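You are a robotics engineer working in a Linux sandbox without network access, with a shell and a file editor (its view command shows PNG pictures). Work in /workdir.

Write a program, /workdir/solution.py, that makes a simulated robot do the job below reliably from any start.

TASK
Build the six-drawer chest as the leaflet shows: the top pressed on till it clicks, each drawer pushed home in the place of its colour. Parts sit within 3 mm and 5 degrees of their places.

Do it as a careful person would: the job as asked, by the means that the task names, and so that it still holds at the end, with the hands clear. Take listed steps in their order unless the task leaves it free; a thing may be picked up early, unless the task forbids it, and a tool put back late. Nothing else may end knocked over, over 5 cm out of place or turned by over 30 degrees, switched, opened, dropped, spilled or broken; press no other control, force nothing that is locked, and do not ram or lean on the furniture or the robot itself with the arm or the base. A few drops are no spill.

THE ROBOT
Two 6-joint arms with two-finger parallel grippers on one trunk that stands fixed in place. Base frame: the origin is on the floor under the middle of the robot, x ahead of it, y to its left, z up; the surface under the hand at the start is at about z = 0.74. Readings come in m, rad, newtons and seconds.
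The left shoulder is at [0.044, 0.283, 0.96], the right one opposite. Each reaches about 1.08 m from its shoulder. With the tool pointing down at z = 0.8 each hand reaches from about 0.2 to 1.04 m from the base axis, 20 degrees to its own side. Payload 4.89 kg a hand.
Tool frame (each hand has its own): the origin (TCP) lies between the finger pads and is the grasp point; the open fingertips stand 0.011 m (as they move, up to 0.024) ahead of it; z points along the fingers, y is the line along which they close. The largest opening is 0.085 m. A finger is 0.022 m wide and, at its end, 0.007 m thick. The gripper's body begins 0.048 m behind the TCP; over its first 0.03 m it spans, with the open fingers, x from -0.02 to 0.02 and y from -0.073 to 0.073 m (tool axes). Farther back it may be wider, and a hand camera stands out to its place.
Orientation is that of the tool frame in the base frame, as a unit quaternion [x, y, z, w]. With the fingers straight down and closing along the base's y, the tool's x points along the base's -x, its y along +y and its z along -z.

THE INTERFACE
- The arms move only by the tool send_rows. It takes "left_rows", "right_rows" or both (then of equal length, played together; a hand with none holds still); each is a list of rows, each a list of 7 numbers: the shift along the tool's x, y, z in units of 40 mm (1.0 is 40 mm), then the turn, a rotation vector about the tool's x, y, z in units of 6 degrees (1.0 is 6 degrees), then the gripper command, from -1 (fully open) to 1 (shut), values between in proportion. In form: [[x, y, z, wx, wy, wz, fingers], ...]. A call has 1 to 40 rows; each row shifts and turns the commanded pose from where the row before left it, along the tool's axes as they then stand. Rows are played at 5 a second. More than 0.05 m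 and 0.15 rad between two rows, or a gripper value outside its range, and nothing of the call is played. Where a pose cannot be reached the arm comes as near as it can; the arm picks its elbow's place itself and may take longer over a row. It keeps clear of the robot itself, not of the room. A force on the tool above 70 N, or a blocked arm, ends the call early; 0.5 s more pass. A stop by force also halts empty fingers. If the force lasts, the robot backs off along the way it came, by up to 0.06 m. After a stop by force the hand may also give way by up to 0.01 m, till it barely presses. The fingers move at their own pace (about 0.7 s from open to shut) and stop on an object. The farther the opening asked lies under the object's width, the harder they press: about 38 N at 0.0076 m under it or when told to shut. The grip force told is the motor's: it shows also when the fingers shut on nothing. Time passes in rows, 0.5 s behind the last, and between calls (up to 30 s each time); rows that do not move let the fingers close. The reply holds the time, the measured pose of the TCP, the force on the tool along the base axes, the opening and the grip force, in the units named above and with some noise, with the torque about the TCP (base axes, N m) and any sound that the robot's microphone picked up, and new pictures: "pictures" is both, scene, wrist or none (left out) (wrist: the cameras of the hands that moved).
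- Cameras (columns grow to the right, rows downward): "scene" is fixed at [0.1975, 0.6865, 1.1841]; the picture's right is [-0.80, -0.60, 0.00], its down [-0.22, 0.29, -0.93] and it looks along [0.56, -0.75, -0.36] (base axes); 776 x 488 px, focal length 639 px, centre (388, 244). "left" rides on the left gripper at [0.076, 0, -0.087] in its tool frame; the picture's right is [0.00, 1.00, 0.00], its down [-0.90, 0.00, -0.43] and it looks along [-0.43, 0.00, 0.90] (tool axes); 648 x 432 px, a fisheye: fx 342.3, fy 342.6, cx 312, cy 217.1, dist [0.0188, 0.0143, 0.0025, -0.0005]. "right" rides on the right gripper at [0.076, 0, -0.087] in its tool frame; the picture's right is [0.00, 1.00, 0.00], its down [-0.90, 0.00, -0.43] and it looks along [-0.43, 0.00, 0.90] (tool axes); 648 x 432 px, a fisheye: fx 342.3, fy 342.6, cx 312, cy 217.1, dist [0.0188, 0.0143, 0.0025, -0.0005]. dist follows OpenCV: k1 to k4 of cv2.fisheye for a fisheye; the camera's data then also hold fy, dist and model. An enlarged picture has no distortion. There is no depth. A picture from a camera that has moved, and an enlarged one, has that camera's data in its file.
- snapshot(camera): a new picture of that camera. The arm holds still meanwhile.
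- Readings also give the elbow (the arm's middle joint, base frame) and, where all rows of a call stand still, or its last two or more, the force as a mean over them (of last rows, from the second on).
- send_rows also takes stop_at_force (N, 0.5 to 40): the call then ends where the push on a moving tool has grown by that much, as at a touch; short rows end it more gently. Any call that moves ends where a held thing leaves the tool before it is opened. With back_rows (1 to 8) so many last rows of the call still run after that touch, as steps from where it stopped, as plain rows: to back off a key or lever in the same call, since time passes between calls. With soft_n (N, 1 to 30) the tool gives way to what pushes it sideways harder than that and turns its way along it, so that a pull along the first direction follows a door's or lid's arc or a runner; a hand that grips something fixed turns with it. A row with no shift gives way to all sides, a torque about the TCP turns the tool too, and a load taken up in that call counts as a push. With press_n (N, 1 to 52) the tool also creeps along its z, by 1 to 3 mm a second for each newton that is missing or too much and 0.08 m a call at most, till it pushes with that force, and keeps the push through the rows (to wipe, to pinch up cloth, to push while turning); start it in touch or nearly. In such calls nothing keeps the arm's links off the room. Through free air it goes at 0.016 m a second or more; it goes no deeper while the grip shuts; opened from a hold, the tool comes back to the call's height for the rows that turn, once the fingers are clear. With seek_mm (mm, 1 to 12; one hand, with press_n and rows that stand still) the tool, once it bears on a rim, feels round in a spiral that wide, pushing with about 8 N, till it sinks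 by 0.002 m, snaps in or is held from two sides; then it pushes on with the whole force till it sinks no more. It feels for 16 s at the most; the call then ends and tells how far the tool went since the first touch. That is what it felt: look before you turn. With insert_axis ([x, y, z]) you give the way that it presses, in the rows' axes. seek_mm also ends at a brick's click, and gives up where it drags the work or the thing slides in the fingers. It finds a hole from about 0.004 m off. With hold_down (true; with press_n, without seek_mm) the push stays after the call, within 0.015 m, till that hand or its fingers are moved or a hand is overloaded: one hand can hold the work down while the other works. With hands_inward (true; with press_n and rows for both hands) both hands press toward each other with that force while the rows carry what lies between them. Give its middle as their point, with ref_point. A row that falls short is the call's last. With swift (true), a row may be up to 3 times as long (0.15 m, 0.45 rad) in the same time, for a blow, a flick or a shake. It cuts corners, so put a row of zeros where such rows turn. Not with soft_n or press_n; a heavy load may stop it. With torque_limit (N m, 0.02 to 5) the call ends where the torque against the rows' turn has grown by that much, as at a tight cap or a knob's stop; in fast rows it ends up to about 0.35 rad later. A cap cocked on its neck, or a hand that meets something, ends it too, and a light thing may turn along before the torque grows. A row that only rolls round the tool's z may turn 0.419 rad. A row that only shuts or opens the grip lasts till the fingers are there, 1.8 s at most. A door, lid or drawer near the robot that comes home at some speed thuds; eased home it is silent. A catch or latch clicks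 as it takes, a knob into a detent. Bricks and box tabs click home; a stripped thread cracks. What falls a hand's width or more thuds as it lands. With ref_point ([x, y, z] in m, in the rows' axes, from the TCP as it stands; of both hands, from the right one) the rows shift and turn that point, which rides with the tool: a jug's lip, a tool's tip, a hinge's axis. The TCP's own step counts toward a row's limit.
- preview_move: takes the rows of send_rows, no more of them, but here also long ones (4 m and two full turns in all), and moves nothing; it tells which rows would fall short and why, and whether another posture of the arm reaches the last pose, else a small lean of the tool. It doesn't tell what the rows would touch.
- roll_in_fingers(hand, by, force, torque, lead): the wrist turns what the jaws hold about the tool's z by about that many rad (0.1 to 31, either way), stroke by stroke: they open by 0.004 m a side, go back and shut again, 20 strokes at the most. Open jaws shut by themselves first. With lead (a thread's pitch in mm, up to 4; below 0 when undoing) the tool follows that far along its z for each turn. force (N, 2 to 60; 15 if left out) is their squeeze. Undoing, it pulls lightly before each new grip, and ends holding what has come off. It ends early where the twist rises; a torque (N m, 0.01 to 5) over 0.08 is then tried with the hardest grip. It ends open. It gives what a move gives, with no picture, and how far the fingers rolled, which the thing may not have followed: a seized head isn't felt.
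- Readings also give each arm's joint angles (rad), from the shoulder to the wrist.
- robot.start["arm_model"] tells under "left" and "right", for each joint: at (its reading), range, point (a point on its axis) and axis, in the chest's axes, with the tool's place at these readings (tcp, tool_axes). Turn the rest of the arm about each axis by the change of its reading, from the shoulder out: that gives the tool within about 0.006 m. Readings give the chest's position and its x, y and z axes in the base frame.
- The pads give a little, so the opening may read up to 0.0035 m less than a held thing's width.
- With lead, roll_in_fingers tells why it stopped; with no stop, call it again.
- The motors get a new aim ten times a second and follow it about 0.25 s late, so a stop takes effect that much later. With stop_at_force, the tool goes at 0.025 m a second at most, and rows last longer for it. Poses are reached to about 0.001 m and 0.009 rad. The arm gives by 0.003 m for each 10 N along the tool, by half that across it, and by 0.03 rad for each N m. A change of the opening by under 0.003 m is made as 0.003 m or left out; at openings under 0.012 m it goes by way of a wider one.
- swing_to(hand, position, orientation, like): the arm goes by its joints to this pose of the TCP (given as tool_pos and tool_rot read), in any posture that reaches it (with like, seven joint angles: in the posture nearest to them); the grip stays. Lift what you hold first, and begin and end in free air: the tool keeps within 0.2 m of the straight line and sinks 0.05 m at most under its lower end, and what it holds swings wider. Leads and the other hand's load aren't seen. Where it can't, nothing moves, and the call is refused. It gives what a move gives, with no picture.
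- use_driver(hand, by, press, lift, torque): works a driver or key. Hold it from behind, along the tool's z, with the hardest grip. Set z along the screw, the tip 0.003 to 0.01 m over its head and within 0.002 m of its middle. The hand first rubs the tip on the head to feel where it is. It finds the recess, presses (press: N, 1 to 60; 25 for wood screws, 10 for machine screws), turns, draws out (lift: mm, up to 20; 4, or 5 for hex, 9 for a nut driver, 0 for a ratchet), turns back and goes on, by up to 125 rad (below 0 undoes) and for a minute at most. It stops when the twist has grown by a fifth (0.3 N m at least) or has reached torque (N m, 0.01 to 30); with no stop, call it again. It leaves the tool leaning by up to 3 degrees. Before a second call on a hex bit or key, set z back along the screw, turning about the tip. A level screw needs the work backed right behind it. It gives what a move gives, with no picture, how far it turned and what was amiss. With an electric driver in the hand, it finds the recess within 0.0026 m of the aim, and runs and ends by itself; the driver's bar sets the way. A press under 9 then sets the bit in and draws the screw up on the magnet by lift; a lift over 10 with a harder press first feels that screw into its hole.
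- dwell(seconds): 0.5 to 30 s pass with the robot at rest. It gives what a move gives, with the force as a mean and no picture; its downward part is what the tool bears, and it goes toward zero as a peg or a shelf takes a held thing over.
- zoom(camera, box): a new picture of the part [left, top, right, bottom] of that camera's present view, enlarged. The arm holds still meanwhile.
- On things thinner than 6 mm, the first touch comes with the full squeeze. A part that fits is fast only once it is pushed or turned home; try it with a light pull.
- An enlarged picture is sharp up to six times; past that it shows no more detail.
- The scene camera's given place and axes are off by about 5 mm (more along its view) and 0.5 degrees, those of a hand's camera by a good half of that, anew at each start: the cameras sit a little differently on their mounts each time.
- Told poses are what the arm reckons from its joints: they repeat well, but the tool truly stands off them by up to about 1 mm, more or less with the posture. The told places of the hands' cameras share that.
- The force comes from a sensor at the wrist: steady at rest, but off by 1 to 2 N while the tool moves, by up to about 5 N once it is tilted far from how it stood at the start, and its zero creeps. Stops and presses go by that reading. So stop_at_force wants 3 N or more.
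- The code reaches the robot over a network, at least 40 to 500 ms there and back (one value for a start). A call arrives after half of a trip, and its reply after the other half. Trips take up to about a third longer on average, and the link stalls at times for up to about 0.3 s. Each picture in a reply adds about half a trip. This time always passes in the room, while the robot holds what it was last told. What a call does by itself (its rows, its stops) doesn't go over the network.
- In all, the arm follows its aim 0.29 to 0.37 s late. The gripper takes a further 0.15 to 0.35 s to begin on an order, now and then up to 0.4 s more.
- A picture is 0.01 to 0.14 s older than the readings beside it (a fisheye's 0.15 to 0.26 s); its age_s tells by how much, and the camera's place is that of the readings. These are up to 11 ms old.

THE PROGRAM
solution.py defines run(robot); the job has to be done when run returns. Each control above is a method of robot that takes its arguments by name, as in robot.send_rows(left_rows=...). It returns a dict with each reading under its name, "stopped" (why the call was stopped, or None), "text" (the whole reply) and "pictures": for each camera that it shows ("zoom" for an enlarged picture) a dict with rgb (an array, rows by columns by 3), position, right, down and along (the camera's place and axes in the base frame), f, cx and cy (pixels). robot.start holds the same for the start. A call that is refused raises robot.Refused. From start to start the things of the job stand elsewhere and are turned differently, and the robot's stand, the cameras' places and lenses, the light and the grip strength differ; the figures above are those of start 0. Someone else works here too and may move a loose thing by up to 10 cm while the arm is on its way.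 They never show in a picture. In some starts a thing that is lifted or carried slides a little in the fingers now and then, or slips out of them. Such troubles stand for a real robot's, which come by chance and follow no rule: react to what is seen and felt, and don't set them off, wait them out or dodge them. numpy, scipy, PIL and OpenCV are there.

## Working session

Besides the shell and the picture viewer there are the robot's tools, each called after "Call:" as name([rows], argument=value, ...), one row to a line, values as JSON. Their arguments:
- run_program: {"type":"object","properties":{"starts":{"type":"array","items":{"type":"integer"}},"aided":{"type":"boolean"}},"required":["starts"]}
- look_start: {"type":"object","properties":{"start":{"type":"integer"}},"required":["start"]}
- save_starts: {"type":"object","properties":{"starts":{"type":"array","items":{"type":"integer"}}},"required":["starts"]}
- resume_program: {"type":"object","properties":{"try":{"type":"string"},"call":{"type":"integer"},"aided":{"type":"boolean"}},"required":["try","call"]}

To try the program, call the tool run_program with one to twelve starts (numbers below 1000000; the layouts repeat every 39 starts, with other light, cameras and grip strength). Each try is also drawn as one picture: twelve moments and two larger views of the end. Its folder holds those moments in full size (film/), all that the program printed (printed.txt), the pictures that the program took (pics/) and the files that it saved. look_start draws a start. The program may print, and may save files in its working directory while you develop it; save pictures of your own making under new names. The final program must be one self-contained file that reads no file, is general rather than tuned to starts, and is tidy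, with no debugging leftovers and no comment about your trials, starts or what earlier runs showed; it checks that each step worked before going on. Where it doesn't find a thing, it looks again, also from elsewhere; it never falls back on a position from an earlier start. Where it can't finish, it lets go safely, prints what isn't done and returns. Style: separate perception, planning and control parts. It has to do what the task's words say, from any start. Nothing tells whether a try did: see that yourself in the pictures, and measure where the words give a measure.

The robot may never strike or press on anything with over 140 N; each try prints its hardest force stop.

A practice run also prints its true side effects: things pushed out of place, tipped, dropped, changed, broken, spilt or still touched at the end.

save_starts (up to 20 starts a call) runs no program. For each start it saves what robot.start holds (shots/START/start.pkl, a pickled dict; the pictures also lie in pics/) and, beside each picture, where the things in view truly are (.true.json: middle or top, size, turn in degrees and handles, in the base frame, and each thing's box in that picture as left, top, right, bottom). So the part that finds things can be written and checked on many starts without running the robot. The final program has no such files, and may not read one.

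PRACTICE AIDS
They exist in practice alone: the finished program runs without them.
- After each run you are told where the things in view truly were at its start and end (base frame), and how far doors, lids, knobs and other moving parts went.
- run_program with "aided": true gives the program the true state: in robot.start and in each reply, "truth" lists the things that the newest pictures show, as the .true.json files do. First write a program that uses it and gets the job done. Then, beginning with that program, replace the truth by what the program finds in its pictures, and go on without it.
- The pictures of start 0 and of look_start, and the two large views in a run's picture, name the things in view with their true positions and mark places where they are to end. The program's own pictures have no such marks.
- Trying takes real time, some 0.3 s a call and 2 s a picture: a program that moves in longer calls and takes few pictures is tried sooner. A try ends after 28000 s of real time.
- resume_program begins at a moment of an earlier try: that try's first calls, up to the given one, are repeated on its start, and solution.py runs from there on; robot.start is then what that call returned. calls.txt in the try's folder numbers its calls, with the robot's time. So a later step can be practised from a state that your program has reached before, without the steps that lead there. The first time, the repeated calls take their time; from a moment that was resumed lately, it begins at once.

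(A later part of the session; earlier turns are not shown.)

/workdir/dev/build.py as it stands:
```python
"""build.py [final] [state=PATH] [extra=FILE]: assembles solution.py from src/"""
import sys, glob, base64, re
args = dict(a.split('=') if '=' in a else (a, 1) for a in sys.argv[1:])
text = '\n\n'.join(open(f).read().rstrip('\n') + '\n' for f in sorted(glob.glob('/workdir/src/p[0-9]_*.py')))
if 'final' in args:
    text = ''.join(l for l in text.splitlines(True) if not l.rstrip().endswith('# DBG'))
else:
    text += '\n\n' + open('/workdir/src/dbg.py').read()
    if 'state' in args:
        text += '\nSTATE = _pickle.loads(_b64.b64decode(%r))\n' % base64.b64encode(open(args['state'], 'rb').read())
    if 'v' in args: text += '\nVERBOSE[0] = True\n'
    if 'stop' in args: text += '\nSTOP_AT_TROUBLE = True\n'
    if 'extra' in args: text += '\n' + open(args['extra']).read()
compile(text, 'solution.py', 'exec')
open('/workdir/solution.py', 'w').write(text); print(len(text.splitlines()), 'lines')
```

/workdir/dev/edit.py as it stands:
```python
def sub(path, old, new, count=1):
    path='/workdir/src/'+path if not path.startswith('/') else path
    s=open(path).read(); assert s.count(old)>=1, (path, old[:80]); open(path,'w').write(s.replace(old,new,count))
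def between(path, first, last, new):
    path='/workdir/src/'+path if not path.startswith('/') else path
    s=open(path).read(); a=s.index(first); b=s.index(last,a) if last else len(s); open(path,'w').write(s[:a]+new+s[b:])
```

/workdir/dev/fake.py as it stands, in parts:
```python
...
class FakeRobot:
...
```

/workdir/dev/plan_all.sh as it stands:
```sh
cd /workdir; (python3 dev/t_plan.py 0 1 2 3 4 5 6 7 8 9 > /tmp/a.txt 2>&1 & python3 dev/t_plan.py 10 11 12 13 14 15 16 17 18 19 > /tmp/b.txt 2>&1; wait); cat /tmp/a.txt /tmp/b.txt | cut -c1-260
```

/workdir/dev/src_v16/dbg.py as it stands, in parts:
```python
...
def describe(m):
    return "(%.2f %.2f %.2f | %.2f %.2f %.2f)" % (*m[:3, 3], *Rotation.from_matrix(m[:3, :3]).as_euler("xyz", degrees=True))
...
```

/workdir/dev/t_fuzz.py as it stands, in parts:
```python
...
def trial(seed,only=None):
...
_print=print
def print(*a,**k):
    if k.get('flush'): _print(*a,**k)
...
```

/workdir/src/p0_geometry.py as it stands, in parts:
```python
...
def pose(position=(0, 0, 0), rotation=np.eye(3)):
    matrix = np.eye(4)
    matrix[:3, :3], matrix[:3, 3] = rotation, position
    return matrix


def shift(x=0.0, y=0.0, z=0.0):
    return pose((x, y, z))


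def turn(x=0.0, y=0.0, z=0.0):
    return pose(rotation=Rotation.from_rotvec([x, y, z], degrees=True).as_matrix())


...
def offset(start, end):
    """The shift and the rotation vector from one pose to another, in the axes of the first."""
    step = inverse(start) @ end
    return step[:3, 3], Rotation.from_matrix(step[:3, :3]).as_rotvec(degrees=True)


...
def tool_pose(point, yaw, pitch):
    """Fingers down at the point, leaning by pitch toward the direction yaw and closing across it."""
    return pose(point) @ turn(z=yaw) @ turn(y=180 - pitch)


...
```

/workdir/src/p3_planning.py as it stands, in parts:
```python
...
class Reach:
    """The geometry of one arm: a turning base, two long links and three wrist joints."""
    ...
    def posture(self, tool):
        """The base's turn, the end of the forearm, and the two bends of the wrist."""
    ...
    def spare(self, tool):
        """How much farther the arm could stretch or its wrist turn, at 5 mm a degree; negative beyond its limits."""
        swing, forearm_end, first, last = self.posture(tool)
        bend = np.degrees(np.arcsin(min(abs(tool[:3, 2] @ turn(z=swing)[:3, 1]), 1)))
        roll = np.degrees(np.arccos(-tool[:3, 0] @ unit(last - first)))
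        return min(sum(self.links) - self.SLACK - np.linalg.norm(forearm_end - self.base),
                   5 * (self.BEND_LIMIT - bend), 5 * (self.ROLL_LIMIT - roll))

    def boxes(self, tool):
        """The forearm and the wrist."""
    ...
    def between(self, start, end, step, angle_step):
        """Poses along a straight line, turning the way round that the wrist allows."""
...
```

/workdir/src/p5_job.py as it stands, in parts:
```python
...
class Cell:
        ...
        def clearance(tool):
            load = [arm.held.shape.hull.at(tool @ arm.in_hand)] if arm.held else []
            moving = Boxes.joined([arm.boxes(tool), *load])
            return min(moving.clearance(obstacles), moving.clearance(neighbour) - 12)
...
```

```bash
cd /workdir && export OMP_NUM_THREADS=1 && cat > /tmp/t1.py <<'EOF'
NO_FUZZ=1
exec(open('/workdir/dev/t_fuzz.py').read())
_pr=plan_route
def plan_route(reach,start,goal,clearance,margin=14.0):
    r=_pr(reach,start,goal,clearance,margin)
    if r is None:
        _print('route none',describe(start),describe(goal),'spare',reach.spare(start),reach.spare(goal),'clear',clearance(start),clearance(goal))
        for t in reach.between(start,goal,30,10): _print('    ',describe(t),round(reach.spare(t)),round(clearance(t)))
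    return r
for s in sys.argv[2:]: trial(int(s),sys.argv[1])
EOF
python3 /tmp/t1.py drawer 100 115; python3 /tmp/t1.py top 205 | head -30
```

```text
route none (674.73 -116.68 1150.86 | 180.00 40.00 -105.00) (673.11 -52.03 968.57 | -91.24 -59.77 -23.57) spare 145.2171249213829 15.998525197923392 clear 48.0 33.7894662798321
     (674.68 -114.38 1144.35 | 173.69 41.33 -115.23) 138 48
     (674.62 -112.07 1137.84 | 166.84 41.79 -125.75) 131 48
     (674.56 -109.76 1131.33 | 159.73 41.29 -136.26) 123 48
     (674.50 -107.45 1124.82 | 152.74 39.80 -146.44) 116 48
     (674.44 -105.14 1118.31 | 146.18 37.34 -155.99) 109 48
     (674.39 -102.83 1111.80 | 140.24 34.01 -164.73) 102 48
     (674.33 -100.52 1105.29 | 135.04 29.91 -172.58) 95 48
     (674.27 -98.21 1098.78 | 130.59 25.15 -179.54) 88 48
     (674.21 -95.90 1092.27 | 126.84 19.86 174.32) 81 48
     (674.15 -93.59 1085.76 | 123.71 14.11 168.90) 74 48
     (674.10 -91.28 1079.24 | 121.14 8.00 164.11) 68 48
     (674.04 -88.97 1072.73 | 119.05 1.58 159.84) 61 48
     (673.98 -86.67 1066.22 | 117.39 -5.08 156.01) 55 48
     (673.92 -84.36 1059.71 | 116.11 -11.95 152.54) 49 45
     (673.86 -82.05 1053.20 | 115.20 -19.00 149.34) 44 41
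     (673.81 -79.74 1046.69 | 114.64 -26.19 146.34) 39 37
     (673.75 -77.43 1040.18 | 114.45 -33.49 143.44) 34 33
     (673.69 -75.12 1033.67 | 114.70 -40.88 140.52) 29 32
     (673.63 -72.81 1027.16 | 115.52 -48.34 137.41) 25 29
     (673.57 -70.50 1020.65 | 117.18 -55.82 133.81) 22 26
     (673.52 -68.19 1014.14 | 120.25 -63.29 129.09) 19 24
     (673.46 -65.88 1007.63 | 126.23 -70.62 121.76) 16 22
     (673.40 -63.57 1001.12 | 139.70 -77.46 107.20) 15 23
     (673.34 -61.26 994.61 | 176.19 -82.23 69.88) 14 24
     (673.28 -58.96 988.10 | -130.02 -80.69 15.50) -23 26
     (673.23 -56.65 981.59 | -105.96 -74.60 -8.90) -20 32
     (673.17 -54.34 975.08 | -96.26 -67.35 -18.70) 14 33
     (673.11 -52.03 968.57 | -91.24 -59.77 -23.57) 16 34
100 s15 the top right drawer (-120 -18 147 | 157 14 27) FAIL the right arm has no free way to [673. -52. 969.] ['l>', 'detourNone'] 33
route none (674.73 116.68 1100.86 | -180.00 40.00 105.00) (711.76 51.49 982.10 | 126.96 29.02 -20.04) spare 145.20222748252607 39.31347657354934 clear 48.0 24.000000000000092
     (677.05 112.61 1093.43 | 177.86 39.65 97.33) 142 48
     (679.36 108.53 1086.01 | 175.78 39.43 89.69) 140 48
     (681.68 104.46 1078.59 | 173.66 39.35 82.05) 137 48
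     (683.99 100.38 1071.17 | 171.44 39.39 74.35) 134 48
     (686.31 96.31 1063.74 | 169.04 39.51 66.58) 132 48
     (688.62 92.23 1056.32 | 166.40 39.67 58.70) 129 48
     (690.93 88.16 1048.90 | 163.46 39.81 50.71) 127 48
     (693.25 84.09 1041.48 | 160.20 39.87 42.59) 125 48
     (695.56 80.01 1034.06 | 156.60 39.77 34.37) 123 48
     (697.88 75.94 1026.63 | 152.70 39.43 26.10) 109 48
     (700.19 71.86 1019.21 | 148.54 38.78 17.83) 68 44
     (702.50 67.79 1011.79 | 144.20 37.75 9.65) 27 41
     (704.82 63.71 1004.37 | 139.78 36.28 1.68) -14 37
     (707.13 59.64 996.94 | 135.37 34.34 -5.99) -44 33
     (709.45 55.56 989.52 | 131.07 31.92 -13.26) -3 25
     (711.76 51.49 982.10 | 126.96 29.02 -20.04) 39 24
115 s12 the top left drawer (-114 -329 30 | 90 0 0) FAIL the left arm has no free way to [712.  51. 982.] ['r>', 'detourNone'] 22
route none (810.35 9.67 986.03 | -103.81 2.82 -119.36) (668.83 44.53 1033.65 | 126.51 28.88 -16.55) spare 225.96450831557422 20.209485878557842 clear 42.498905055501446 48.0
     (806.31 10.67 987.39 | -106.34 8.14 -122.34) 232 44
     (802.26 11.67 988.75 | -109.04 13.23 -125.85) 237 34
     (798.22 12.66 990.11 | -111.94 18.06 -129.91) 241 23
     (794.18 13.66 991.47 | -115.10 22.58 -134.56) 244 15
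     (790.13 14.65 992.83 | -118.54 26.76 -139.79) 236 16
     (786.09 15.65 994.19 | -122.28 30.56 -145.63) 228 20
     (782.05 16.65 995.55 | -126.35 33.94 -152.07) 220 10
     (778.00 17.64 996.91 | -130.71 36.87 -159.08) 212 13
     (773.96 18.64 998.27 | -135.33 39.34 -166.63) 205 19
     (769.92 19.63 999.63 | -140.13 41.32 -174.62) 197 29
     (765.87 20.63 1001.00 | -145.02 42.84 177.03) 190 38
     (761.83 21.63 1002.36 | -149.89 43.91 168.45) 182 40
     (757.79 22.62 1003.72 | -154.65 44.59 159.75) 175 40
     (753.74 23.62 1005.08 | -159.19 44.93 151.03) 168 44
     (749.70 24.61 1006.44 | -163.45 45.00 142.38) 162 48
     (745.66 25.61 1007.80 | -167.41 44.87 133.84) 155 48
     (741.61 26.61 1009.16 | -171.06 44.61 125.44) 149 48
     (737.57 27.60 1010.52 | -174.43 44.28 117.17) 144 48
     (733.53 28.60 1011.88 | -177.57 43.93 109.02) 138 48
     (729.48 29.59 1013.24 | 179.47 43.59 100.96) 133 48
     (725.44 30.59 1014.60 | 176.61 43.30 92.97) 128 48
     (721.40 31.59 1015.96 | 173.79 43.05 85.00) 123 48
     (717.35 32.58 1017.32 | 170.95 42.84 77.03) 119 48
     (713.31 33.58 1018.69 | 168.00 42.65 69.03) 116 48
     (709.27 34.57 1020.05 | 164.91 42.46 60.97) 112 48
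     (705.22 35.57 1021.41 | 161.64 42.21 52.86) 109 48
     (701.18 36.57 1022.77 | 158.15 41.86 44.70) 106 46
     (697.13 37.56 1024.13 | 154.46 41.34 36.50) 104 48
     (693.09 38.56 1025.49 | 150.58 40.60 28.32) 102 48
```

```bash
cd /workdir && export OMP_NUM_THREADS=1 && cat > /tmp/e4.py <<'EOF'
exec(open('/workdir/dev/edit.py').read())
between('p3_planning.py','    def spare(self, tool):','    def boxes(self, tool):','''    def angles(self, tool):
        """The base's turn, the tool's lean within the arm's plane and out of it, and its roll."""
        swing = self.posture(tool)[0]
        (_, _, forward), (across, along, sideways), (_, _, up) = (turn(z=-swing) @ tool)[:3, :3] * (-1, 1, -1)
        return np.array([swing, *np.degrees([np.arctan2(forward, up), np.arctan2(-sideways, np.hypot(across, along)),
                                             np.arctan2(across, along)])])

    def spare(self, tool):
        """How much farther the arm could stretch or its wrist turn, at 5 mm a degree; negative beyond its limits."""
        _, _, bend, roll = np.abs(self.angles(tool))
        return min(sum(self.links) - self.SLACK - np.linalg.norm(self.posture(tool)[1] - self.base),
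                   5 * (self.BEND_LIMIT - bend), 5 * (self.ROLL_LIMIT - roll))

''')
between('p3_planning.py','    def between(self','def plan_route','''    def between(self, start, end, step, angle_step):
        """Poses along a straight line, with the wrist's joints turning evenly."""
        def rotations(count):
            angles = np.linspace(self.angles(start), self.angles(end), count + 1)
            return Rotation.from_euler("z", angles[:, :1], degrees=True) * Rotation.from_euler("YXZ", angles[:, 1:], degrees=True)

        coarse = rotations(10)
        angle = 10 * np.degrees((coarse[:-1].inv() * coarse[1:]).magnitude().max())
        count = int(max(np.linalg.norm(end[:3, 3] - start[:3, 3]) / step, angle / angle_step) - 1e-6) + 1
        positions = np.linspace(start[:3, 3], end[:3, 3], count + 1)
        return [pose(*each) for each in zip(positions, rotations(count).as_matrix() * (-1, 1, -1))][1:]


''')
EOF
cp src/p3_planning.py /tmp/p3_old.py; python3 /tmp/e4.py; cat > /tmp/t2.py <<'EOF'
exec(open('/workdir/dev/fake.py').read())
r=FakeRobot(0); new=Reach(r.start['arm_model']['left'],r.start['chest position'])
ns={**globals()}; exec(open('/tmp/p3_old.py').read(),ns); old=ns['Reach'](r.start['arm_model']['left'],r.start['chest position'])
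rng=np.random.default_rng(0); worst=0; wb=0; wa=0
def rnd(): return pose(rng.uniform((450,-200,780),(900,400,1150)))@turn(*rng.normal(0,25,2))@tool_pose((0,0,0),rng.uniform(-180,180),0)
for i in range(500):
    a,b=rnd(),rnd(); worst=max(worst,abs(new.spare(a)-old.spare(a)))
    if min(new.spare(a),new.spare(b))<0: continue
    p=new.between(a,b,45,8); wb=max(wb,np.abs(p[-1]-b).max()); wa=max(wa,max(np.linalg.norm(offset(x,y)[1]) for x,y in zip([a]+p,p)))
print(worst,wb,wa)
a=tool_pose((650,-170,820),0,35); p=new.between(a,shift(92)@a,3,1); print(len(p),max(np.linalg.norm(offset(a,y)[1]) for y in p))
a=tool_pose((650,-170,820),0,45); p=new.between(a,shift(0,400)@a,30,6); print(len(p),max(np.linalg.norm(offset(a,y)[1]) for y in p))
t=time.time(); [new.between(a,b,12,4) for _ in range(100)]; print(time.time()-t); t=time.time(); [old.between(a,b,12,4) for _ in range(100)]; print(time.time()-t)
t=time.time(); [new.spare(a) for _ in range(1000)]; print(time.time()-t); t=time.time(); [old.spare(a) for _ in range(1000)]; print(time.time()-t)
EOF
python3 /tmp/t2.py;  python3 /tmp/t1.py drawer 100 115 106 109 130 136 139 | grep -v "^    "; python3 /tmp/t1.py top 205 206 208 | grep -v "^    "; python3 /tmp/t1.py upright 306 | grep -v "^    "
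```

```text
9.453994636032803e-06 6.661338147750939e-16 8.030100072189677
31 0.026547945609950708
14 1.8233140853337562
0.1122751235961914
0.40102410316467285
0.1498110294342041
0.08439397811889648
100 s15 the top right drawer (-120 -18 147 | 157 14 27) ok ['l>', 'moved(-157,-10)'] 7
115 s12 the top left drawer (-114 -329 30 | 90 0 0) ok ['r>', 'moved(-157,-10)'] 4
106 s10 the top right drawer (-102 -210 29 | -157 11 -70) ok ['r>', 'moved(-157,-10)'] 3
109 s11 the middle right drawer (-4 -123 30 | -90 0 35) ok ['r>', 'moved(-157,-10)'] 7
130 s14 the middle left drawer (-70 -165 59 | -140 26 -9) ok ['r>', 'moved(-157,-10)'] 4
136 s19 the bottom left drawer (-104 -125 57 | 127 40 -54) ok ['r>', 'moved(-157,-10)'] 6
139 s8 the middle left drawer (-56 -293 54 | 64 24 112) ok ['r>', 'moved(-157,-10)'] 5
205 s10 the top (-55 3 165 | -170 10 1) ok ['l>'] 5
206 s10 the top (-68 -1 193 | -147 25 4) ok ['l>'] 2
208 s17 the top (-25 22 159 | 180 30 17) ok ['l>'] 3
306 s16 the right upright (86 -67 90 | 147 -45 99) ok ['r>', 'detour2'] 5
```

```bash
cd /workdir && export OMP_NUM_THREADS=1 && sh dev/plan_all.sh; python3 dev/build.py
```

```text
0 15 ok 759 s 15 ['l>', 'moved(-157,-10)', 'moved(-157,-10)']
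1 15 ok 785 s 13 ['l>', 'moved(-157,-10)', 'moved(-157,-10)']
2 15 ok 787 s 16 ['l>', 'moved(-157,-10)', 'moved(-157,-10)', 'moved(-158,-8)']
3 15 ok 743 s 12 ['l>', 'moved(-157,-10)']
4 15 ok 762 s 14 ['l>', 'moved(-157,-10)', 'moved(-157,-10)']
5 15 ok 801 s 16 ['l>', 'moved(-157,-10)', 'moved(-157,-10)', 'moved(-157,-10)']
6 15 ok 770 s 15 ['l>', 'detour2', 'detour5', 'moved(-157,-10)', 'moved(-157,-10)']
7 15 ok 796 s 15 ['l>', 'moved(-157,-10)', 'moved(-157,-10)', 'moved(-157,-10)']
8 15 ok 797 s 15 ['l>', 'moved(-157,-10)', 'moved(-157,-10)', 'moved(-158,-12)']
9 15 ok 765 s 12 ['l>', 'moved(-157,-10)', 'moved(-157,-10)']
10 15 ok 749 s 14 ['l>', 'detour2', 'moved(-157,-10)']
11 15 ok 750 s 13 ['l>', 'moved(-157,-10)']
12 15 ok 765 s 14 ['l>', 'moved(-157,-10)', 'moved(-157,-10)']
13 15 ok 748 s 14 ['l>', 'detour2', 'detour5', 'moved(-157,-10)']
14 15 ok 782 s 14 ['l>', 'moved(-157,-10)', 'moved(-157,-10)']
15 15 ok 808 s 14 ['l>', 'moved(-157,-10)', 'moved(-158,-12)', 'moved(-157,-10)']
16 15 ok 756 s 11 ['l>', 'moved(-157,-10)']
17 15 ok 775 s 13 ['l>', 'moved(-157,-10)', 'moved(-157,-10)']
18 15 ok 750 s 13 ['l>', 'detour2', 'moved(-157,-10)']
19 15 ok 828 s 17 ['l>', 'moved(-157,-10)', 'moved(-157,-10)', 'moved(-157,-10)', 'moved(-157,-10)']
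2391 lines
```

Call:
run_program(starts=[40,41,42,43,48,49,50,53,54,56,57,58])

```text
start 40: the program ran to its end; ended at 1399 s after 545 calls; force stops 0; side effects: none; picture: runs/024_start40/film.png
truly, at the start (base frame, m): ribbed upright middle [0.9, 0.04, 0.811], turned -90.0 degrees; ribbed upright middle [0.9, 0.102, 0.811], turned -90.0 degrees; ribbed upright middle [0.9, 0.164, 0.811], turned -90.0 degrees; back sheet middle [0.88, 0.241, 0.811], turned 0.0 degrees; chest shelf middle [0.722, 0.002, 0.763], turned -90.0 degrees; chest shelf middle [0.722, 0.088, 0.763], turned -90.0 degrees; chest shelf middle [0.722, 0.174, 0.763], turned -90.0 degrees; chest shelf middle [0.722, 0.26, 0.763], turned -90.0 degrees; small yellow drawer middle [0.899, -0.362, 0.77], turned -90.0 degrees; small blue drawer middle [0.687, -0.287, 0.77], turned 90.0 degrees; small blue drawer middle [0.894, -0.494, 0.77], turned -96.0 degrees; small red drawer middle [0.899, -0.27, 0.77], turned -90.0 degrees; small red drawer middle [0.684, -0.489, 0.77], turned 53.0 degrees; small yellow drawer middle [0.729, -0.362, 0.77], turned -90.0 degrees; chest top middle [0.676, -0.14, 0.77], turned 100.0 degrees; chest frame middle [0.866, -0.12, 0.821], turned -90.0 degrees
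truly, at the end (base frame, m): ribbed upright middle [0.866, -0.186, 0.821], turned -90.0 degrees; ribbed upright middle [0.866, -0.12, 0.821], turned -90.0 degrees; ribbed upright middle [0.866, -0.054, 0.821], turned -90.0 degrees; back sheet middle [0.922, -0.12, 0.821], turned -90.0 degrees; chest shelf middle [0.864, -0.087, 0.799], turned -90.0 degrees; chest shelf middle [0.864, -0.154, 0.799], turned -90.0 degrees; chest shelf middle [0.864, -0.088, 0.84], turned -90.0 degrees; chest shelf middle [0.864, -0.153, 0.84], turned -90.0 degrees; small yellow drawer middle [0.852, -0.087, 0.78], turned -90.0 degrees; small blue drawer middle [0.852, -0.086, 0.821], turned -90.0 degrees; small blue drawer middle [0.853, -0.153, 0.78], turned -90.0 degrees; small red drawer middle [0.852, -0.087, 0.862], turned -90.0 degrees; small red drawer middle [0.852, -0.153, 0.821], turned -90.0 degrees; small yellow drawer middle [0.852, -0.153, 0.862], turned -90.0 degrees; chest top middle [0.867, -0.12, 0.9], turned -90.0 degrees
the upper right shelf: the shelf slipped out of the left hand
The chest is built.

start 41: the program did not end by itself; ended at 791 s after 329 calls; force stops 0; side effects: none; picture: runs/024_start41/film.png
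truly, at the start (base frame, m): ribbed upright middle [0.9, 0.14, 0.811], turned -90.0 degrees; ribbed upright middle [0.9, 0.202, 0.811], turned -90.0 degrees; ribbed upright middle [0.9, 0.264, 0.811], turned -90.0 degrees; back sheet middle [0.88, 0.341, 0.811], turned 0.0 degrees; chest shelf middle [0.722, 0.102, 0.763], turned -90.0 degrees; chest shelf middle [0.722, 0.188, 0.763], turned -90.0 degrees; chest shelf middle [0.722, 0.274, 0.763], turned -90.0 degrees; chest shelf middle [0.722, 0.36, 0.763], turned -90.0 degrees; small yellow drawer middle [0.899, -0.262, 0.77], turned -90.0 degrees; small blue drawer middle [0.729, -0.17, 0.77], turned -90.0 degrees; small blue drawer middle [0.908, -0.417, 0.77], turned -81.0 degrees; small red drawer middle [0.899, -0.17, 0.77], turned -90.0 degrees; small red drawer middle [0.687, -0.414, 0.77], turned -76.0 degrees; small yellow drawer middle [0.729, -0.262, 0.77], turned -90.0 degrees; chest top middle [0.711, -0.02, 0.77], turned -90.0 degrees
truly, at the end (base frame, m): ribbed upright middle [0.866, -0.086, 0.821], turned -90.0 degrees; ribbed upright middle [0.866, -0.02, 0.821], turned -90.0 degrees; ribbed upright middle [0.866, 0.045, 0.821], turned -90.0 degrees; back sheet middle [0.922, -0.02, 0.821], turned -90.0 degrees; chest shelf middle [0.833, 0.012, 0.799], turned -90.0 degrees; chest shelf middle [0.722, 0.188, 0.763], turned -90.0 degrees; chest shelf middle [0.722, 0.274, 0.763], turned -90.0 degrees; chest shelf middle [0.722, 0.36, 0.763], turned -90.0 degrees; small yellow drawer middle [0.899, -0.262, 0.77], turned -90.0 degrees; small blue drawer middle [0.729, -0.17, 0.77], turned -90.0 degrees; small blue drawer middle [0.908, -0.417, 0.77], turned -81.0 degrees; small red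 drawer middle [0.899, -0.17, 0.77], turned -90.0 degrees; small red drawer middle [0.687, -0.414, 0.77], turned -76.0 degrees; small yellow drawer middle [0.729, -0.262, 0.77], turned -90.0 degrees; chest top middle [0.867, -0.02, 0.9], turned -90.0 degrees; chest kit board middle [0.805, -0.02, 0.758], turned -90.0 degrees
the lower left shelf: the shelf is not seen in its place

start 42: the program did not end by itself; ended at 1220 s after 448 calls; force stops 0; side effects: none; picture: runs/024_start42/film.png
truly, at the start (base frame, m): ribbed upright middle [0.9, 0.14, 0.811], turned -90.0 degrees; ribbed upright middle [0.9, 0.202, 0.811], turned -90.0 degrees; ribbed upright middle [0.9, 0.264, 0.811], turned -90.0 degrees; back sheet middle [0.88, 0.341, 0.811], turned 0.0 degrees; chest shelf middle [0.722, 0.102, 0.763], turned -90.0 degrees; chest shelf middle [0.722, 0.188, 0.763], turned -90.0 degrees; chest shelf middle [0.722, 0.274, 0.763], turned -90.0 degrees; chest shelf middle [0.722, 0.36, 0.763], turned -90.0 degrees; small yellow drawer middle [0.899, -0.262, 0.77], turned -90.0 degrees; small blue drawer middle [0.729, -0.17, 0.77], turned -90.0 degrees; small blue drawer middle [0.921, -0.379, 0.77], turned -147.0 degrees; small red drawer middle [0.899, -0.17, 0.77], turned -90.0 degrees; small red drawer middle [0.699, -0.376, 0.77], turned 174.0 degrees; small yellow drawer middle [0.697, -0.257, 0.77], turned -90.0 degrees; chest top middle [0.711, -0.02, 0.77], turned -90.0 degrees; chest kit board middle [0.805, -0.02, 0.758], turned -90.0 degrees
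truly, at the end (base frame, m): ribbed upright middle [0.865, -0.086, 0.821], turned -90.0 degrees; ribbed upright middle [0.865, -0.02, 0.821], turned -90.0 degrees; ribbed upright middle [0.865, 0.045, 0.821], turned -90.0 degrees; back sheet middle [0.921, -0.02, 0.821], turned -90.0 degrees; chest shelf middle [0.785, 0.012, 0.778], turned 90.0 degrees; chest shelf middle [0.722, 0.188, 0.763], turned -90.0 degrees; chest shelf middle [0.722, 0.274, 0.763], turned -90.0 degrees; chest shelf middle [0.722, 0.36, 0.763], turned -90.0 degrees; small yellow drawer middle [0.899, -0.262, 0.77], turned -90.0 degrees; small blue drawer middle [0.729, -0.17, 0.77], turned -90.0 degrees; small blue drawer middle [0.921, -0.379, 0.77], turned -147.0 degrees; small red drawer middle [0.899, -0.17, 0.77], turned -90.0 degrees; small red drawer middle [0.699, -0.376, 0.77], turned 174.0 degrees; small yellow drawer middle [0.697, -0.257, 0.77], turned -90.0 degrees; chest top middle [0.866, -0.02, 0.9], turned -90.0 degrees
the lower left shelf: the shelf is not seen in its place
the lower left shelf: the shelf is not seen in its place

start 43: the program ran to its end; ended at 383 s after 180 calls; force stops 0; side effects: none; picture: runs/024_start43/film.png
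truly, at the start (base frame, m): ribbed upright middle [0.9, 0.14, 0.811], turned -90.0 degrees; ribbed upright middle [0.9, 0.202, 0.811], turned -90.0 degrees; ribbed upright middle [0.9, 0.264, 0.811], turned -90.0 degrees; back sheet middle [0.88, 0.341, 0.811], turned 0.0 degrees; chest shelf middle [0.722, 0.102, 0.763], turned -90.0 degrees; chest shelf middle [0.722, 0.188, 0.763], turned -90.0 degrees; chest shelf middle [0.722, 0.274, 0.763], turned -90.0 degrees; chest shelf middle [0.722, 0.36, 0.763], turned -90.0 degrees; small yellow drawer middle [0.899, -0.262, 0.77], turned -90.0 degrees; small blue drawer middle [0.729, -0.17, 0.77], turned -90.0 degrees; small blue drawer middle [0.899, -0.354, 0.77], turned -90.0 degrees; small red drawer middle [0.899, -0.17, 0.77], turned -90.0 degrees; small red drawer middle [0.767, -0.387, 0.77], turned 2.0 degrees; small yellow drawer middle [0.664, -0.285, 0.77], turned -161.0 degrees; chest top middle [0.711, -0.02, 0.77], turned -90.0 degrees; chest kit board middle [0.805, -0.02, 0.758], turned -90.0 degrees
truly, at the end (base frame, m): ribbed upright middle [0.866, -0.087, 0.821], turned -90.0 degrees; ribbed upright middle [0.866, -0.021, 0.821], turned -90.0 degrees; ribbed upright middle [0.866, 0.045, 0.821], turned -90.0 degrees; back sheet middle [0.922, -0.02, 0.821], turned -90.0 degrees; chest shelf middle [0.722, 0.102, 0.763], turned -90.0 degrees; chest shelf middle [0.722, 0.188, 0.763], turned -90.0 degrees; chest shelf middle [0.722, 0.274, 0.763], turned -90.0 degrees; chest shelf middle [0.722, 0.36, 0.763], turned -90.0 degrees; small yellow drawer middle [0.899, -0.262, 0.77], turned -90.0 degrees; small blue drawer middle [0.729, -0.17, 0.77], turned -90.0 degrees; small blue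 drawer middle [0.899, -0.354, 0.77], turned -90.0 degrees; small red drawer middle [0.899, -0.17, 0.77], turned -90.0 degrees; small red drawer middle [0.767, -0.387, 0.77], turned 2.0 degrees; small yellow drawer middle [0.664, -0.285, 0.77], turned -161.0 degrees; chest top middle [0.711, -0.02, 0.77], turned -90.0 degrees
the back sheet: the right arm has no free way to [922. -20. 930.]
the back sheet: the right arm has no free way to [922. -20. 930.]
the back sheet: the right arm has no free way to [922. -20. 930.]
the back sheet: the right arm has no free way to [923. -20. 930.]
the back sheet: the right arm has no free way to [923. -20. 930.]
the back sheet: the right arm has no free way to [923. -20. 931.]
Stopping: the back sheet did not go in
Not done: the back sheet, the top, the lower left shelf, the lower right shelf, the upper left shelf, the upper right shelf, the bottom left drawer, the bottom right drawer, the middle left drawer, the middle right drawer, the top left drawer, the top right drawer

start 48: the program ran to its end; ended at 712 s after 292 calls; force stops 0; side effects: none; picture: runs/024_start48/film.png
truly, at the start (base frame, m): ribbed upright middle [0.9, 0.14, 0.811], turned -90.0 degrees; ribbed upright middle [0.9, 0.202, 0.811], turned -90.0 degrees; ribbed upright middle [0.9, 0.264, 0.811], turned -90.0 degrees; back sheet middle [0.88, 0.341, 0.811], turned 0.0 degrees; chest shelf middle [0.722, 0.102, 0.763], turned -90.0 degrees; chest shelf middle [0.722, 0.188, 0.763], turned -90.0 degrees; chest shelf middle [0.722, 0.274, 0.763], turned -90.0 degrees; chest shelf middle [0.722, 0.36, 0.763], turned -90.0 degrees; small yellow drawer middle [0.899, -0.262, 0.77], turned -90.0 degrees; small blue drawer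 middle [0.729, -0.17, 0.77], turned -90.0 degrees; small blue drawer middle [0.901, -0.423, 0.77], turned 56.0 degrees; small red drawer middle [0.899, -0.17, 0.77], turned -90.0 degrees; small red drawer middle [0.742, -0.429, 0.77], turned -120.0 degrees; small yellow drawer middle [0.729, -0.262, 0.77], turned -90.0 degrees; chest top middle [0.711, -0.02, 0.77], turned -90.0 degrees
truly, at the end (base frame, m): ribbed upright middle [0.866, -0.086, 0.821], turned -90.0 degrees; ribbed upright middle [0.866, -0.021, 0.821], turned -90.0 degrees; ribbed upright middle [0.866, 0.045, 0.821], turned -90.0 degrees; back sheet middle [0.881, 0.341, 0.811], turned 0.0 degrees; chest shelf middle [0.722, 0.102, 0.763], turned -90.0 degrees; chest shelf middle [0.722, 0.188, 0.763], turned -90.0 degrees; chest shelf middle [0.722, 0.274, 0.763], turned -90.0 degrees; chest shelf middle [0.722, 0.36, 0.763], turned -90.0 degrees; small yellow drawer middle [0.899, -0.262, 0.77], turned -90.0 degrees; small blue drawer middle [0.729, -0.17, 0.77], turned -90.0 degrees; small blue drawer middle [0.901, -0.423, 0.77], turned 56.0 degrees; small red drawer middle [0.899, -0.17, 0.77], turned -90.0 degrees; small red drawer middle [0.742, -0.429, 0.77], turned -120.0 degrees; small yellow drawer middle [0.729, -0.262, 0.77], turned -90.0 degrees; chest top middle [0.711, -0.02, 0.77], turned -90.0 degrees
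the back sheet: the back sheet is not seen in the fingers
the back sheet: the back sheet is not seen in the fingers
the back sheet: the back sheet is not seen in the fingers
the back sheet: the back sheet is not seen in the fingers
the back sheet: the back sheet is not seen in the fingers
the back sheet: the back sheet is not seen in the fingers
Stopping: the back sheet did not go in
Not done: the back sheet, the top, the lower left shelf, the lower right shelf, the upper left shelf, the upper right shelf, the bottom left drawer, the bottom right drawer, the middle left drawer, the middle right drawer, the top left drawer, the top right drawer

start 49: the program ran to its end; ended at 1528 s after 610 calls; force stops 0; side effects: none; picture: runs/024_start49/film.png
truly, at the start (base frame, m): ribbed upright middle [0.9, 0.09, 0.811], turned -90.0 degrees; ribbed upright middle [0.9, 0.152, 0.811], turned -90.0 degrees; ribbed upright middle [0.9, 0.214, 0.811], turned -90.0 degrees; back sheet middle [0.88, 0.291, 0.811], turned 0.0 degrees; chest shelf middle [0.722, 0.052, 0.763], turned -90.0 degrees; chest shelf middle [0.722, 0.138, 0.763], turned -90.0 degrees; chest shelf middle [0.722, 0.224, 0.763], turned -90.0 degrees; chest shelf middle [0.722, 0.31, 0.763], turned -90.0 degrees; small yellow drawer middle [0.9, -0.362, 0.77], turned -76.0 degrees; small blue drawer middle [0.729, -0.22, 0.77], turned -90.0 degrees; small blue drawer middle [0.886, -0.498, 0.77], turned -100.0 degrees; small red drawer middle [0.899, -0.22, 0.77], turned -90.0 degrees; small red drawer middle [0.718, -0.421, 0.77], turned 115.0 degrees; small yellow drawer middle [0.729, -0.312, 0.77], turned -90.0 degrees; chest top middle [0.711, -0.07, 0.77], turned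 -90.0 degrees; chest kit board middle [0.805, -0.07, 0.758], turned -90.0 degrees
truly, at the end (base frame, m): ribbed upright middle [0.866, -0.136, 0.821], turned -90.0 degrees; ribbed upright middle [0.866, -0.07, 0.821], turned -90.0 degrees; ribbed upright middle [0.865, -0.005, 0.821], turned -90.0 degrees; back sheet middle [0.922, -0.07, 0.821], turned -90.0 degrees; chest shelf middle [0.863, -0.038, 0.799], turned -90.0 degrees; chest shelf middle [0.863, -0.103, 0.799], turned -90.0 degrees; chest shelf middle [0.863, -0.104, 0.84], turned -90.0 degrees; chest shelf middle [0.863, -0.038, 0.84], turned -90.0 degrees; small yellow drawer middle [0.852, -0.036, 0.78], turned -90.0 degrees; small blue drawer middle [0.852, -0.103, 0.78], turned -90.0 degrees; small blue drawer middle [0.852, -0.037, 0.821], turned -90.0 degrees; small red drawer middle [0.851, -0.037, 0.862], turned -90.0 degrees; small red drawer middle [0.852, -0.103, 0.821], turned -90.0 degrees; small yellow drawer middle [0.852, -0.104, 0.862], turned -90.0 degrees; chest top middle [0.867, -0.07, 0.9], turned -90.0 degrees
the lower right shelf: the shelf slipped out of the left hand
the upper left shelf: the shelf slipped out of the left hand
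the top right drawer: the yellow drawer slipped out of the right hand
The chest is built.

start 50: the program ran to its end; ended at 3352 s after 1142 calls; force stops 0; side effects: none; picture: runs/024_start50/film.png
truly, at the start (base frame, m): ribbed upright middle [0.85, 0.04, 0.811], turned -90.0 degrees; ribbed upright middle [0.85, 0.102, 0.811], turned -90.0 degrees; ribbed upright middle [0.85, 0.164, 0.811], turned -90.0 degrees; back sheet middle [0.83, 0.241, 0.811], turned 0.0 degrees; chest shelf middle [0.672, 0.002, 0.763], turned -90.0 degrees; chest shelf middle [0.672, 0.088, 0.763], turned -90.0 degrees; chest shelf middle [0.672, 0.174, 0.763], turned -90.0 degrees; chest shelf middle [0.672, 0.26, 0.763], turned -90.0 degrees; small yellow drawer middle [0.849, -0.362, 0.77], turned -90.0 degrees; small blue drawer middle [0.679, -0.27, 0.77], turned -90.0 degrees; small blue drawer middle [0.85, -0.515, 0.77], turned -123.0 degrees; small red drawer middle [0.86, -0.262, 0.77], turned 100.0 degrees; small red drawer middle [0.686, -0.491, 0.77], turned -60.0 degrees; small yellow drawer middle [0.655, -0.365, 0.77], turned -96.0 degrees; chest top middle [0.661, -0.12, 0.77], turned -90.0 degrees; chest frame middle [0.816, -0.12, 0.821], turned -90.0 degrees
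truly, at the end (base frame, m): ribbed upright middle [0.816, -0.186, 0.821], turned -90.0 degrees; ribbed upright middle [0.816, -0.12, 0.821], turned -90.0 degrees; ribbed upright middle [0.816, -0.054, 0.821], turned -90.0 degrees; back sheet middle [0.872, -0.12, 0.821], turned -90.0 degrees; chest shelf middle [0.731, -0.086, 0.779], turned -90.0 degrees; chest shelf middle [0.716, -0.088, 0.777], turned -90.0 degrees; chest shelf middle [0.813, -0.087, 0.802], turned -90.0 degrees; chest shelf middle [0.814, -0.153, 0.799], turned -90.0 degrees; small yellow drawer middle [0.849, -0.362, 0.77], turned -90.0 degrees; small blue drawer middle [0.679, -0.27, 0.77], turned -90.0 degrees; small blue drawer middle [0.85, -0.515, 0.77], turned -123.0 degrees; small red drawer middle [0.86, -0.262, 0.77], turned 100.0 degrees; small red drawer middle [0.686, -0.491, 0.77], turned -60.0 degrees; small yellow drawer middle [0.655, -0.365, 0.77], turned -96.0 degrees; chest top middle [0.817, -0.12, 0.9], turned -90.0 degrees
the right upright: the upright slipped out of the right hand
the lower left shelf: the shelf slipped out of the left hand at its place
the lower left shelf: the shelf is not seen in its place
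the lower left shelf: the shelf is not seen in its place
the lower left shelf: the shelf is not seen where the fingers should have it
On putting a part back: the shelf is not seen where the fingers should have it
the upper left shelf: no hand can take the part where it lies and bring it to its place
Not seen: shelf, shelf
the upper left shelf: the part for it is not to be seen
Not seen: shelf, shelf
the upper left shelf: the part for it is not to be seen
Not seen: shelf, shelf
the upper left shelf: the part for it is not to be seen
Not seen: shelf, shelf
the upper left shelf: the part for it is not to be seen
Not seen: shelf, shelf
the upper left shelf: the part for it is not to be seen
Stopping: the upper left shelf did not go in
Not done: the upper left shelf, the upper right shelf, the bottom left drawer, the bottom right drawer, the middle left drawer, the middle right drawer, the top left drawer, the top right drawer

start 53: the program ran to its end; ended at 1352 s after 533 calls; force stops 0; side effects: none; picture: runs/024_start53/film.png
truly, at the start (base frame, m): ribbed upright middle [0.85, 0.09, 0.811], turned -90.0 degrees; ribbed upright middle [0.85, 0.152, 0.811], turned -90.0 degrees; ribbed upright middle [0.85, 0.214, 0.811], turned -90.0 degrees; back sheet middle [0.83, 0.291, 0.811], turned 0.0 degrees; chest shelf middle [0.672, 0.052, 0.763], turned -90.0 degrees; chest shelf middle [0.672, 0.138, 0.763], turned -90.0 degrees; chest shelf middle [0.672, 0.224, 0.763], turned -90.0 degrees; chest shelf middle [0.672, 0.31, 0.763], turned -90.0 degrees; small yellow drawer middle [0.849, -0.312, 0.77], turned -90.0 degrees; small blue drawer middle [0.679, -0.22, 0.77], turned -90.0 degrees; small blue drawer middle [0.876,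 -0.446, 0.77], turned 12.0 degrees; small red drawer middle [0.849, -0.22, 0.77], turned -90.0 degrees; small red drawer middle [0.673, -0.437, 0.77], turned 92.0 degrees; small yellow drawer middle [0.648, -0.357, 0.77], turned 90.0 degrees; chest top middle [0.661, -0.07, 0.77], turned -90.0 degrees; chest kit board middle [0.755, -0.07, 0.758], turned -90.0 degrees
truly, at the end (base frame, m): ribbed upright middle [0.816, -0.136, 0.821], turned -90.0 degrees; ribbed upright middle [0.816, -0.07, 0.821], turned -90.0 degrees; ribbed upright middle [0.816, -0.005, 0.821], turned -90.0 degrees; back sheet middle [0.872, -0.07, 0.821], turned -90.0 degrees; chest shelf middle [0.814, -0.038, 0.799], turned -90.0 degrees; chest shelf middle [0.814, -0.102, 0.799], turned -90.0 degrees; chest shelf middle [0.814, -0.038, 0.84], turned -90.0 degrees; chest shelf middle [0.814, -0.104, 0.84], turned -90.0 degrees; small yellow drawer middle [0.803, -0.037, 0.78], turned -90.0 degrees; small blue drawer middle [0.803, -0.104, 0.78], turned -90.0 degrees; small blue drawer middle [0.802, -0.038, 0.821], turned -90.0 degrees; small red drawer middle [0.803, -0.037, 0.862], turned -90.0 degrees; small red drawer middle [0.803, -0.103, 0.821], turned -90.0 degrees; small yellow drawer middle [0.802, -0.103, 0.862], turned -90.0 degrees; chest top middle [0.817, -0.07, 0.9], turned -90.0 degrees
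the top right drawer: the yellow drawer slipped out of the right hand
The chest is built.

start 54: the program ran to its end; ended at 1532 s after 541 calls; force stops 0; side effects: none; picture: runs/024_start54/film.png
truly, at the start (base frame, m): ribbed upright middle [0.9, 0.14, 0.811], turned -90.0 degrees; ribbed upright middle [0.9, 0.202, 0.811], turned -90.0 degrees; ribbed upright middle [0.9, 0.264, 0.811], turned -90.0 degrees; back sheet middle [0.88, 0.341, 0.811], turned 0.0 degrees; chest shelf middle [0.722, 0.102, 0.763], turned -90.0 degrees; chest shelf middle [0.722, 0.188, 0.763], turned -90.0 degrees; chest shelf middle [0.722, 0.274, 0.763], turned -90.0 degrees; chest shelf middle [0.722, 0.36, 0.763], turned -90.0 degrees; small yellow drawer middle [0.898, -0.263, 0.77], turned 84.0 degrees; small blue drawer middle [0.729, -0.17, 0.77], turned -90.0 degrees; small blue drawer middle [0.899, -0.354, 0.77], turned -90.0 degrees; small red drawer middle [0.899, -0.17, 0.77], turned -90.0 degrees; small red drawer middle [0.837, -0.444, 0.77], turned 74.0 degrees; small yellow drawer middle [0.729, -0.262, 0.77], turned -90.0 degrees; chest top middle [0.679, -0.037, 0.77], turned 84.0 degrees; chest kit board middle [0.805, -0.02, 0.758], turned -90.0 degrees
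truly, at the end (base frame, m): ribbed upright middle [0.866, -0.086, 0.821], turned -90.0 degrees; ribbed upright middle [0.865, -0.02, 0.821], turned -90.0 degrees; ribbed upright middle [0.865, 0.045, 0.821], turned -90.0 degrees; back sheet middle [0.921, -0.02, 0.821], turned -90.0 degrees; chest shelf middle [0.842, 0.013, 0.799], turned -90.0 degrees; chest shelf middle [0.832, 0.013, 0.802], turned -90.0 degrees; chest shelf middle [0.722, 0.274, 0.763], turned -90.0 degrees; chest shelf middle [0.722, 0.36, 0.763], turned -90.0 degrees; small yellow drawer middle [0.898, -0.263, 0.77], turned 84.0 degrees; small blue drawer middle [0.729, -0.17, 0.77], turned -90.0 degrees; small blue drawer middle [0.899, -0.354, 0.77], turned -90.0 degrees; small red drawer middle [0.899, -0.17, 0.77], turned -90.0 degrees; small red drawer middle [0.837, -0.444, 0.77], turned 74.0 degrees; small yellow drawer middle [0.729, -0.262, 0.77], turned -90.0 degrees; chest top middle [0.867, -0.02, 0.9], turned -90.0 degrees
the lower left shelf: the shelf is not seen in its place
the lower left shelf: the shelf is not seen in its place
the lower left shelf: the shelf is not seen in its place
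the lower left shelf: no hand can take the part where it lies and bring it to its place
the lower left shelf: no hand can take the part where it lies and bring it to its place
the lower left shelf: no hand can take the part where it lies and bring it to its place
Stopping: the lower left shelf did not go in
Not done: the lower left shelf, the lower right shelf, the upper left shelf, the upper right shelf, the bottom left drawer, the bottom right drawer, the middle left drawer, the middle right drawer, the top left drawer, the top right drawer

start 56: the program did not end by itself; ended at 613 s after 283 calls; force stops 0; side effects: none; picture: runs/024_start56/film.png
truly, at the start (base frame, m): ribbed upright middle [0.85, 0.04, 0.811], turned -90.0 degrees; ribbed upright middle [0.85, 0.102, 0.811], turned -90.0 degrees; ribbed upright middle [0.85, 0.164, 0.811], turned -90.0 degrees; back sheet middle [0.83, 0.241, 0.811], turned 0.0 degrees; chest shelf middle [0.672, 0.002, 0.763], turned -90.0 degrees; chest shelf middle [0.672, 0.088, 0.763], turned -90.0 degrees; chest shelf middle [0.672, 0.174, 0.763], turned -90.0 degrees; chest shelf middle [0.672, 0.26, 0.763], turned -90.0 degrees; small yellow drawer middle [0.849, -0.362, 0.77], turned -90.0 degrees; small blue drawer middle [0.679, -0.27, 0.77], turned -90.0 degrees; small blue drawer middle [0.9, -0.489, 0.77], turned -179.0 degrees; small red drawer middle [0.849, -0.27, 0.77], turned -90.0 degrees; small red drawer middle [0.779, -0.555, 0.769], turned 107.0 degrees; small yellow drawer middle [0.64, -0.523, 0.77], turned 155.0 degrees; chest top middle [0.661, -0.12, 0.77], turned -90.0 degrees; chest frame middle [0.816, -0.12, 0.821], turned -90.0 degrees
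truly, at the end (base frame, m): ribbed upright middle [0.816, -0.12, 0.821], turned -90.0 degrees; ribbed upright middle [0.816, -0.054, 0.821], turned -90.0 degrees; back sheet middle [0.871, -0.121, 0.821], turned -90.0 degrees; chest shelf middle [0.781, -0.087, 0.799], turned -90.0 degrees; chest shelf middle [0.672, 0.088, 0.763], turned -90.0 degrees; chest shelf middle [0.672, 0.174, 0.763], turned -90.0 degrees; chest shelf middle [0.672, 0.26, 0.763], turned -90.0 degrees; small yellow drawer middle [0.849, -0.362, 0.77], turned -90.0 degrees; small blue drawer middle [0.679, -0.27, 0.77], turned -90.0 degrees; small blue drawer middle [0.9, -0.489, 0.77], turned -179.0 degrees; small red drawer middle [0.849, -0.27, 0.77], turned -90.0 degrees; small red drawer middle [0.779, -0.555, 0.769], turned 107.0 degrees; small yellow drawer middle [0.64, -0.523, 0.77], turned 155.0 degrees; chest top middle [0.817, -0.12, 0.901], turned -90.0 degrees
the lower left shelf: the shelf is not seen in its place
the lower left shelf: the shelf is not seen in its place

start 57: the program did not end by itself; ended at 72 s after 41 calls; force stops 0; side effects: none; picture: runs/024_start57/film.png
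truly, at the start (base frame, m): ribbed upright middle [0.85, 0.04, 0.811], turned -90.0 degrees; ribbed upright middle [0.85, 0.102, 0.811], turned -90.0 degrees; ribbed upright middle [0.85, 0.164, 0.811], turned -90.0 degrees; back sheet middle [0.83, 0.241, 0.811], turned 0.0 degrees; chest shelf middle [0.672, 0.002, 0.763], turned -90.0 degrees; chest shelf middle [0.672, 0.088, 0.763], turned -90.0 degrees; chest shelf middle [0.672, 0.174, 0.763], turned -90.0 degrees; chest shelf middle [0.672, 0.26, 0.763], turned -90.0 degrees; small yellow drawer middle [0.85, -0.362, 0.77], turned -90.0 degrees; small blue drawer middle [0.629, -0.269, 0.77], turned -71.0 degrees; small blue drawer middle [0.874, -0.518, 0.77], turned -36.0 degrees; small red drawer middle [0.85, -0.27, 0.77], turned -90.0 degrees; small red drawer middle [0.73, -0.522, 0.77], turned 139.0 degrees; small yellow drawer middle [0.68, -0.362, 0.77], turned -90.0 degrees; chest top middle [0.661, -0.12, 0.77], turned -90.0 degrees; chest frame middle [0.817, -0.12, 0.821], turned -90.0 degrees
truly, at the end (base frame, m): ribbed upright middle [0.85, 0.04, 0.811], turned -90.0 degrees; ribbed upright middle [0.85, 0.102, 0.811], turned -90.0 degrees; ribbed upright middle [0.85, 0.164, 0.811], turned -90.0 degrees; back sheet middle [0.83, 0.241, 0.811], turned 0.0 degrees; chest shelf middle [0.672, 0.002, 0.763], turned -90.0 degrees; chest shelf middle [0.672, 0.088, 0.763], turned -90.0 degrees; chest shelf middle [0.672, 0.174, 0.763], turned -90.0 degrees; chest shelf middle [0.672, 0.26, 0.763], turned -90.0 degrees; small yellow drawer middle [0.85, -0.362, 0.77], turned -90.0 degrees; small blue drawer middle [0.629, -0.269, 0.77], turned -71.0 degrees; small blue drawer middle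 [0.874, -0.518, 0.77], turned -36.0 degrees; small red drawer middle [0.85, -0.27, 0.77], turned -90.0 degrees; small red drawer middle [0.73, -0.522, 0.77], turned 139.0 degrees; small yellow drawer middle [0.68, -0.362, 0.77], turned -90.0 degrees; chest top middle [0.661, -0.12, 0.77], turned -90.0 degrees

start 58: the program did not end by itself; ended at 73 s after 41 calls; force stops 0; side effects: none; picture: runs/024_start58/film.png
truly, at the start (base frame, m): ribbed upright middle [0.85, 0.09, 0.811], turned -90.0 degrees; ribbed upright middle [0.85, 0.152, 0.811], turned -90.0 degrees; ribbed upright middle [0.85, 0.214, 0.811], turned -90.0 degrees; back sheet middle [0.83, 0.291, 0.811], turned 0.0 degrees; chest shelf middle [0.672, 0.052, 0.763], turned -90.0 degrees; chest shelf middle [0.672, 0.138, 0.763], turned -90.0 degrees; chest shelf middle [0.672, 0.224, 0.763], turned -90.0 degrees; chest shelf middle [0.672, 0.31, 0.763], turned -90.0 degrees; small yellow drawer middle [0.859, -0.308, 0.77], turned 86.0 degrees; small blue drawer middle [0.785, -0.495, 0.77], turned -90.0 degrees; small blue drawer middle [0.849, -0.404, 0.77], turned -90.0 degrees; small red drawer middle [0.849, -0.22, 0.77], turned -90.0 degrees; small red drawer middle [0.679, -0.369, 0.77], turned 79.0 degrees; small yellow drawer middle [0.7, -0.255, 0.77], turned -85.0 degrees; chest top middle [0.661, -0.07, 0.77], turned -90.0 degrees; chest frame middle [0.816, -0.07, 0.821], turned -90.0 degrees
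truly, at the end (base frame, m): ribbed upright middle [0.85, 0.09, 0.811], turned -90.0 degrees; ribbed upright middle [0.85, 0.152, 0.811], turned -90.0 degrees; ribbed upright middle [0.85, 0.214, 0.811], turned -90.0 degrees; back sheet middle [0.83, 0.291, 0.811], turned 0.0 degrees; chest shelf middle [0.672, 0.052, 0.763], turned -90.0 degrees; chest shelf middle [0.672, 0.138, 0.763], turned -90.0 degrees; chest shelf middle [0.672, 0.224, 0.763], turned -90.0 degrees; chest shelf middle [0.672, 0.31, 0.763], turned -90.0 degrees; small yellow drawer middle [0.859, -0.308, 0.77], turned 86.0 degrees; small blue drawer middle [0.785, -0.495, 0.77], turned -90.0 degrees; small blue drawer middle [0.849, -0.404, 0.77], turned -90.0 degrees; small red drawer middle [0.849, -0.22, 0.77], turned -90.0 degrees; small red drawer middle [0.679, -0.369, 0.77], turned 79.0 degrees; small yellow drawer middle [0.7, -0.255, 0.77], turned -85.0 degrees; chest top middle [0.661, -0.07, 0.77], turned -90.0 degrees
```

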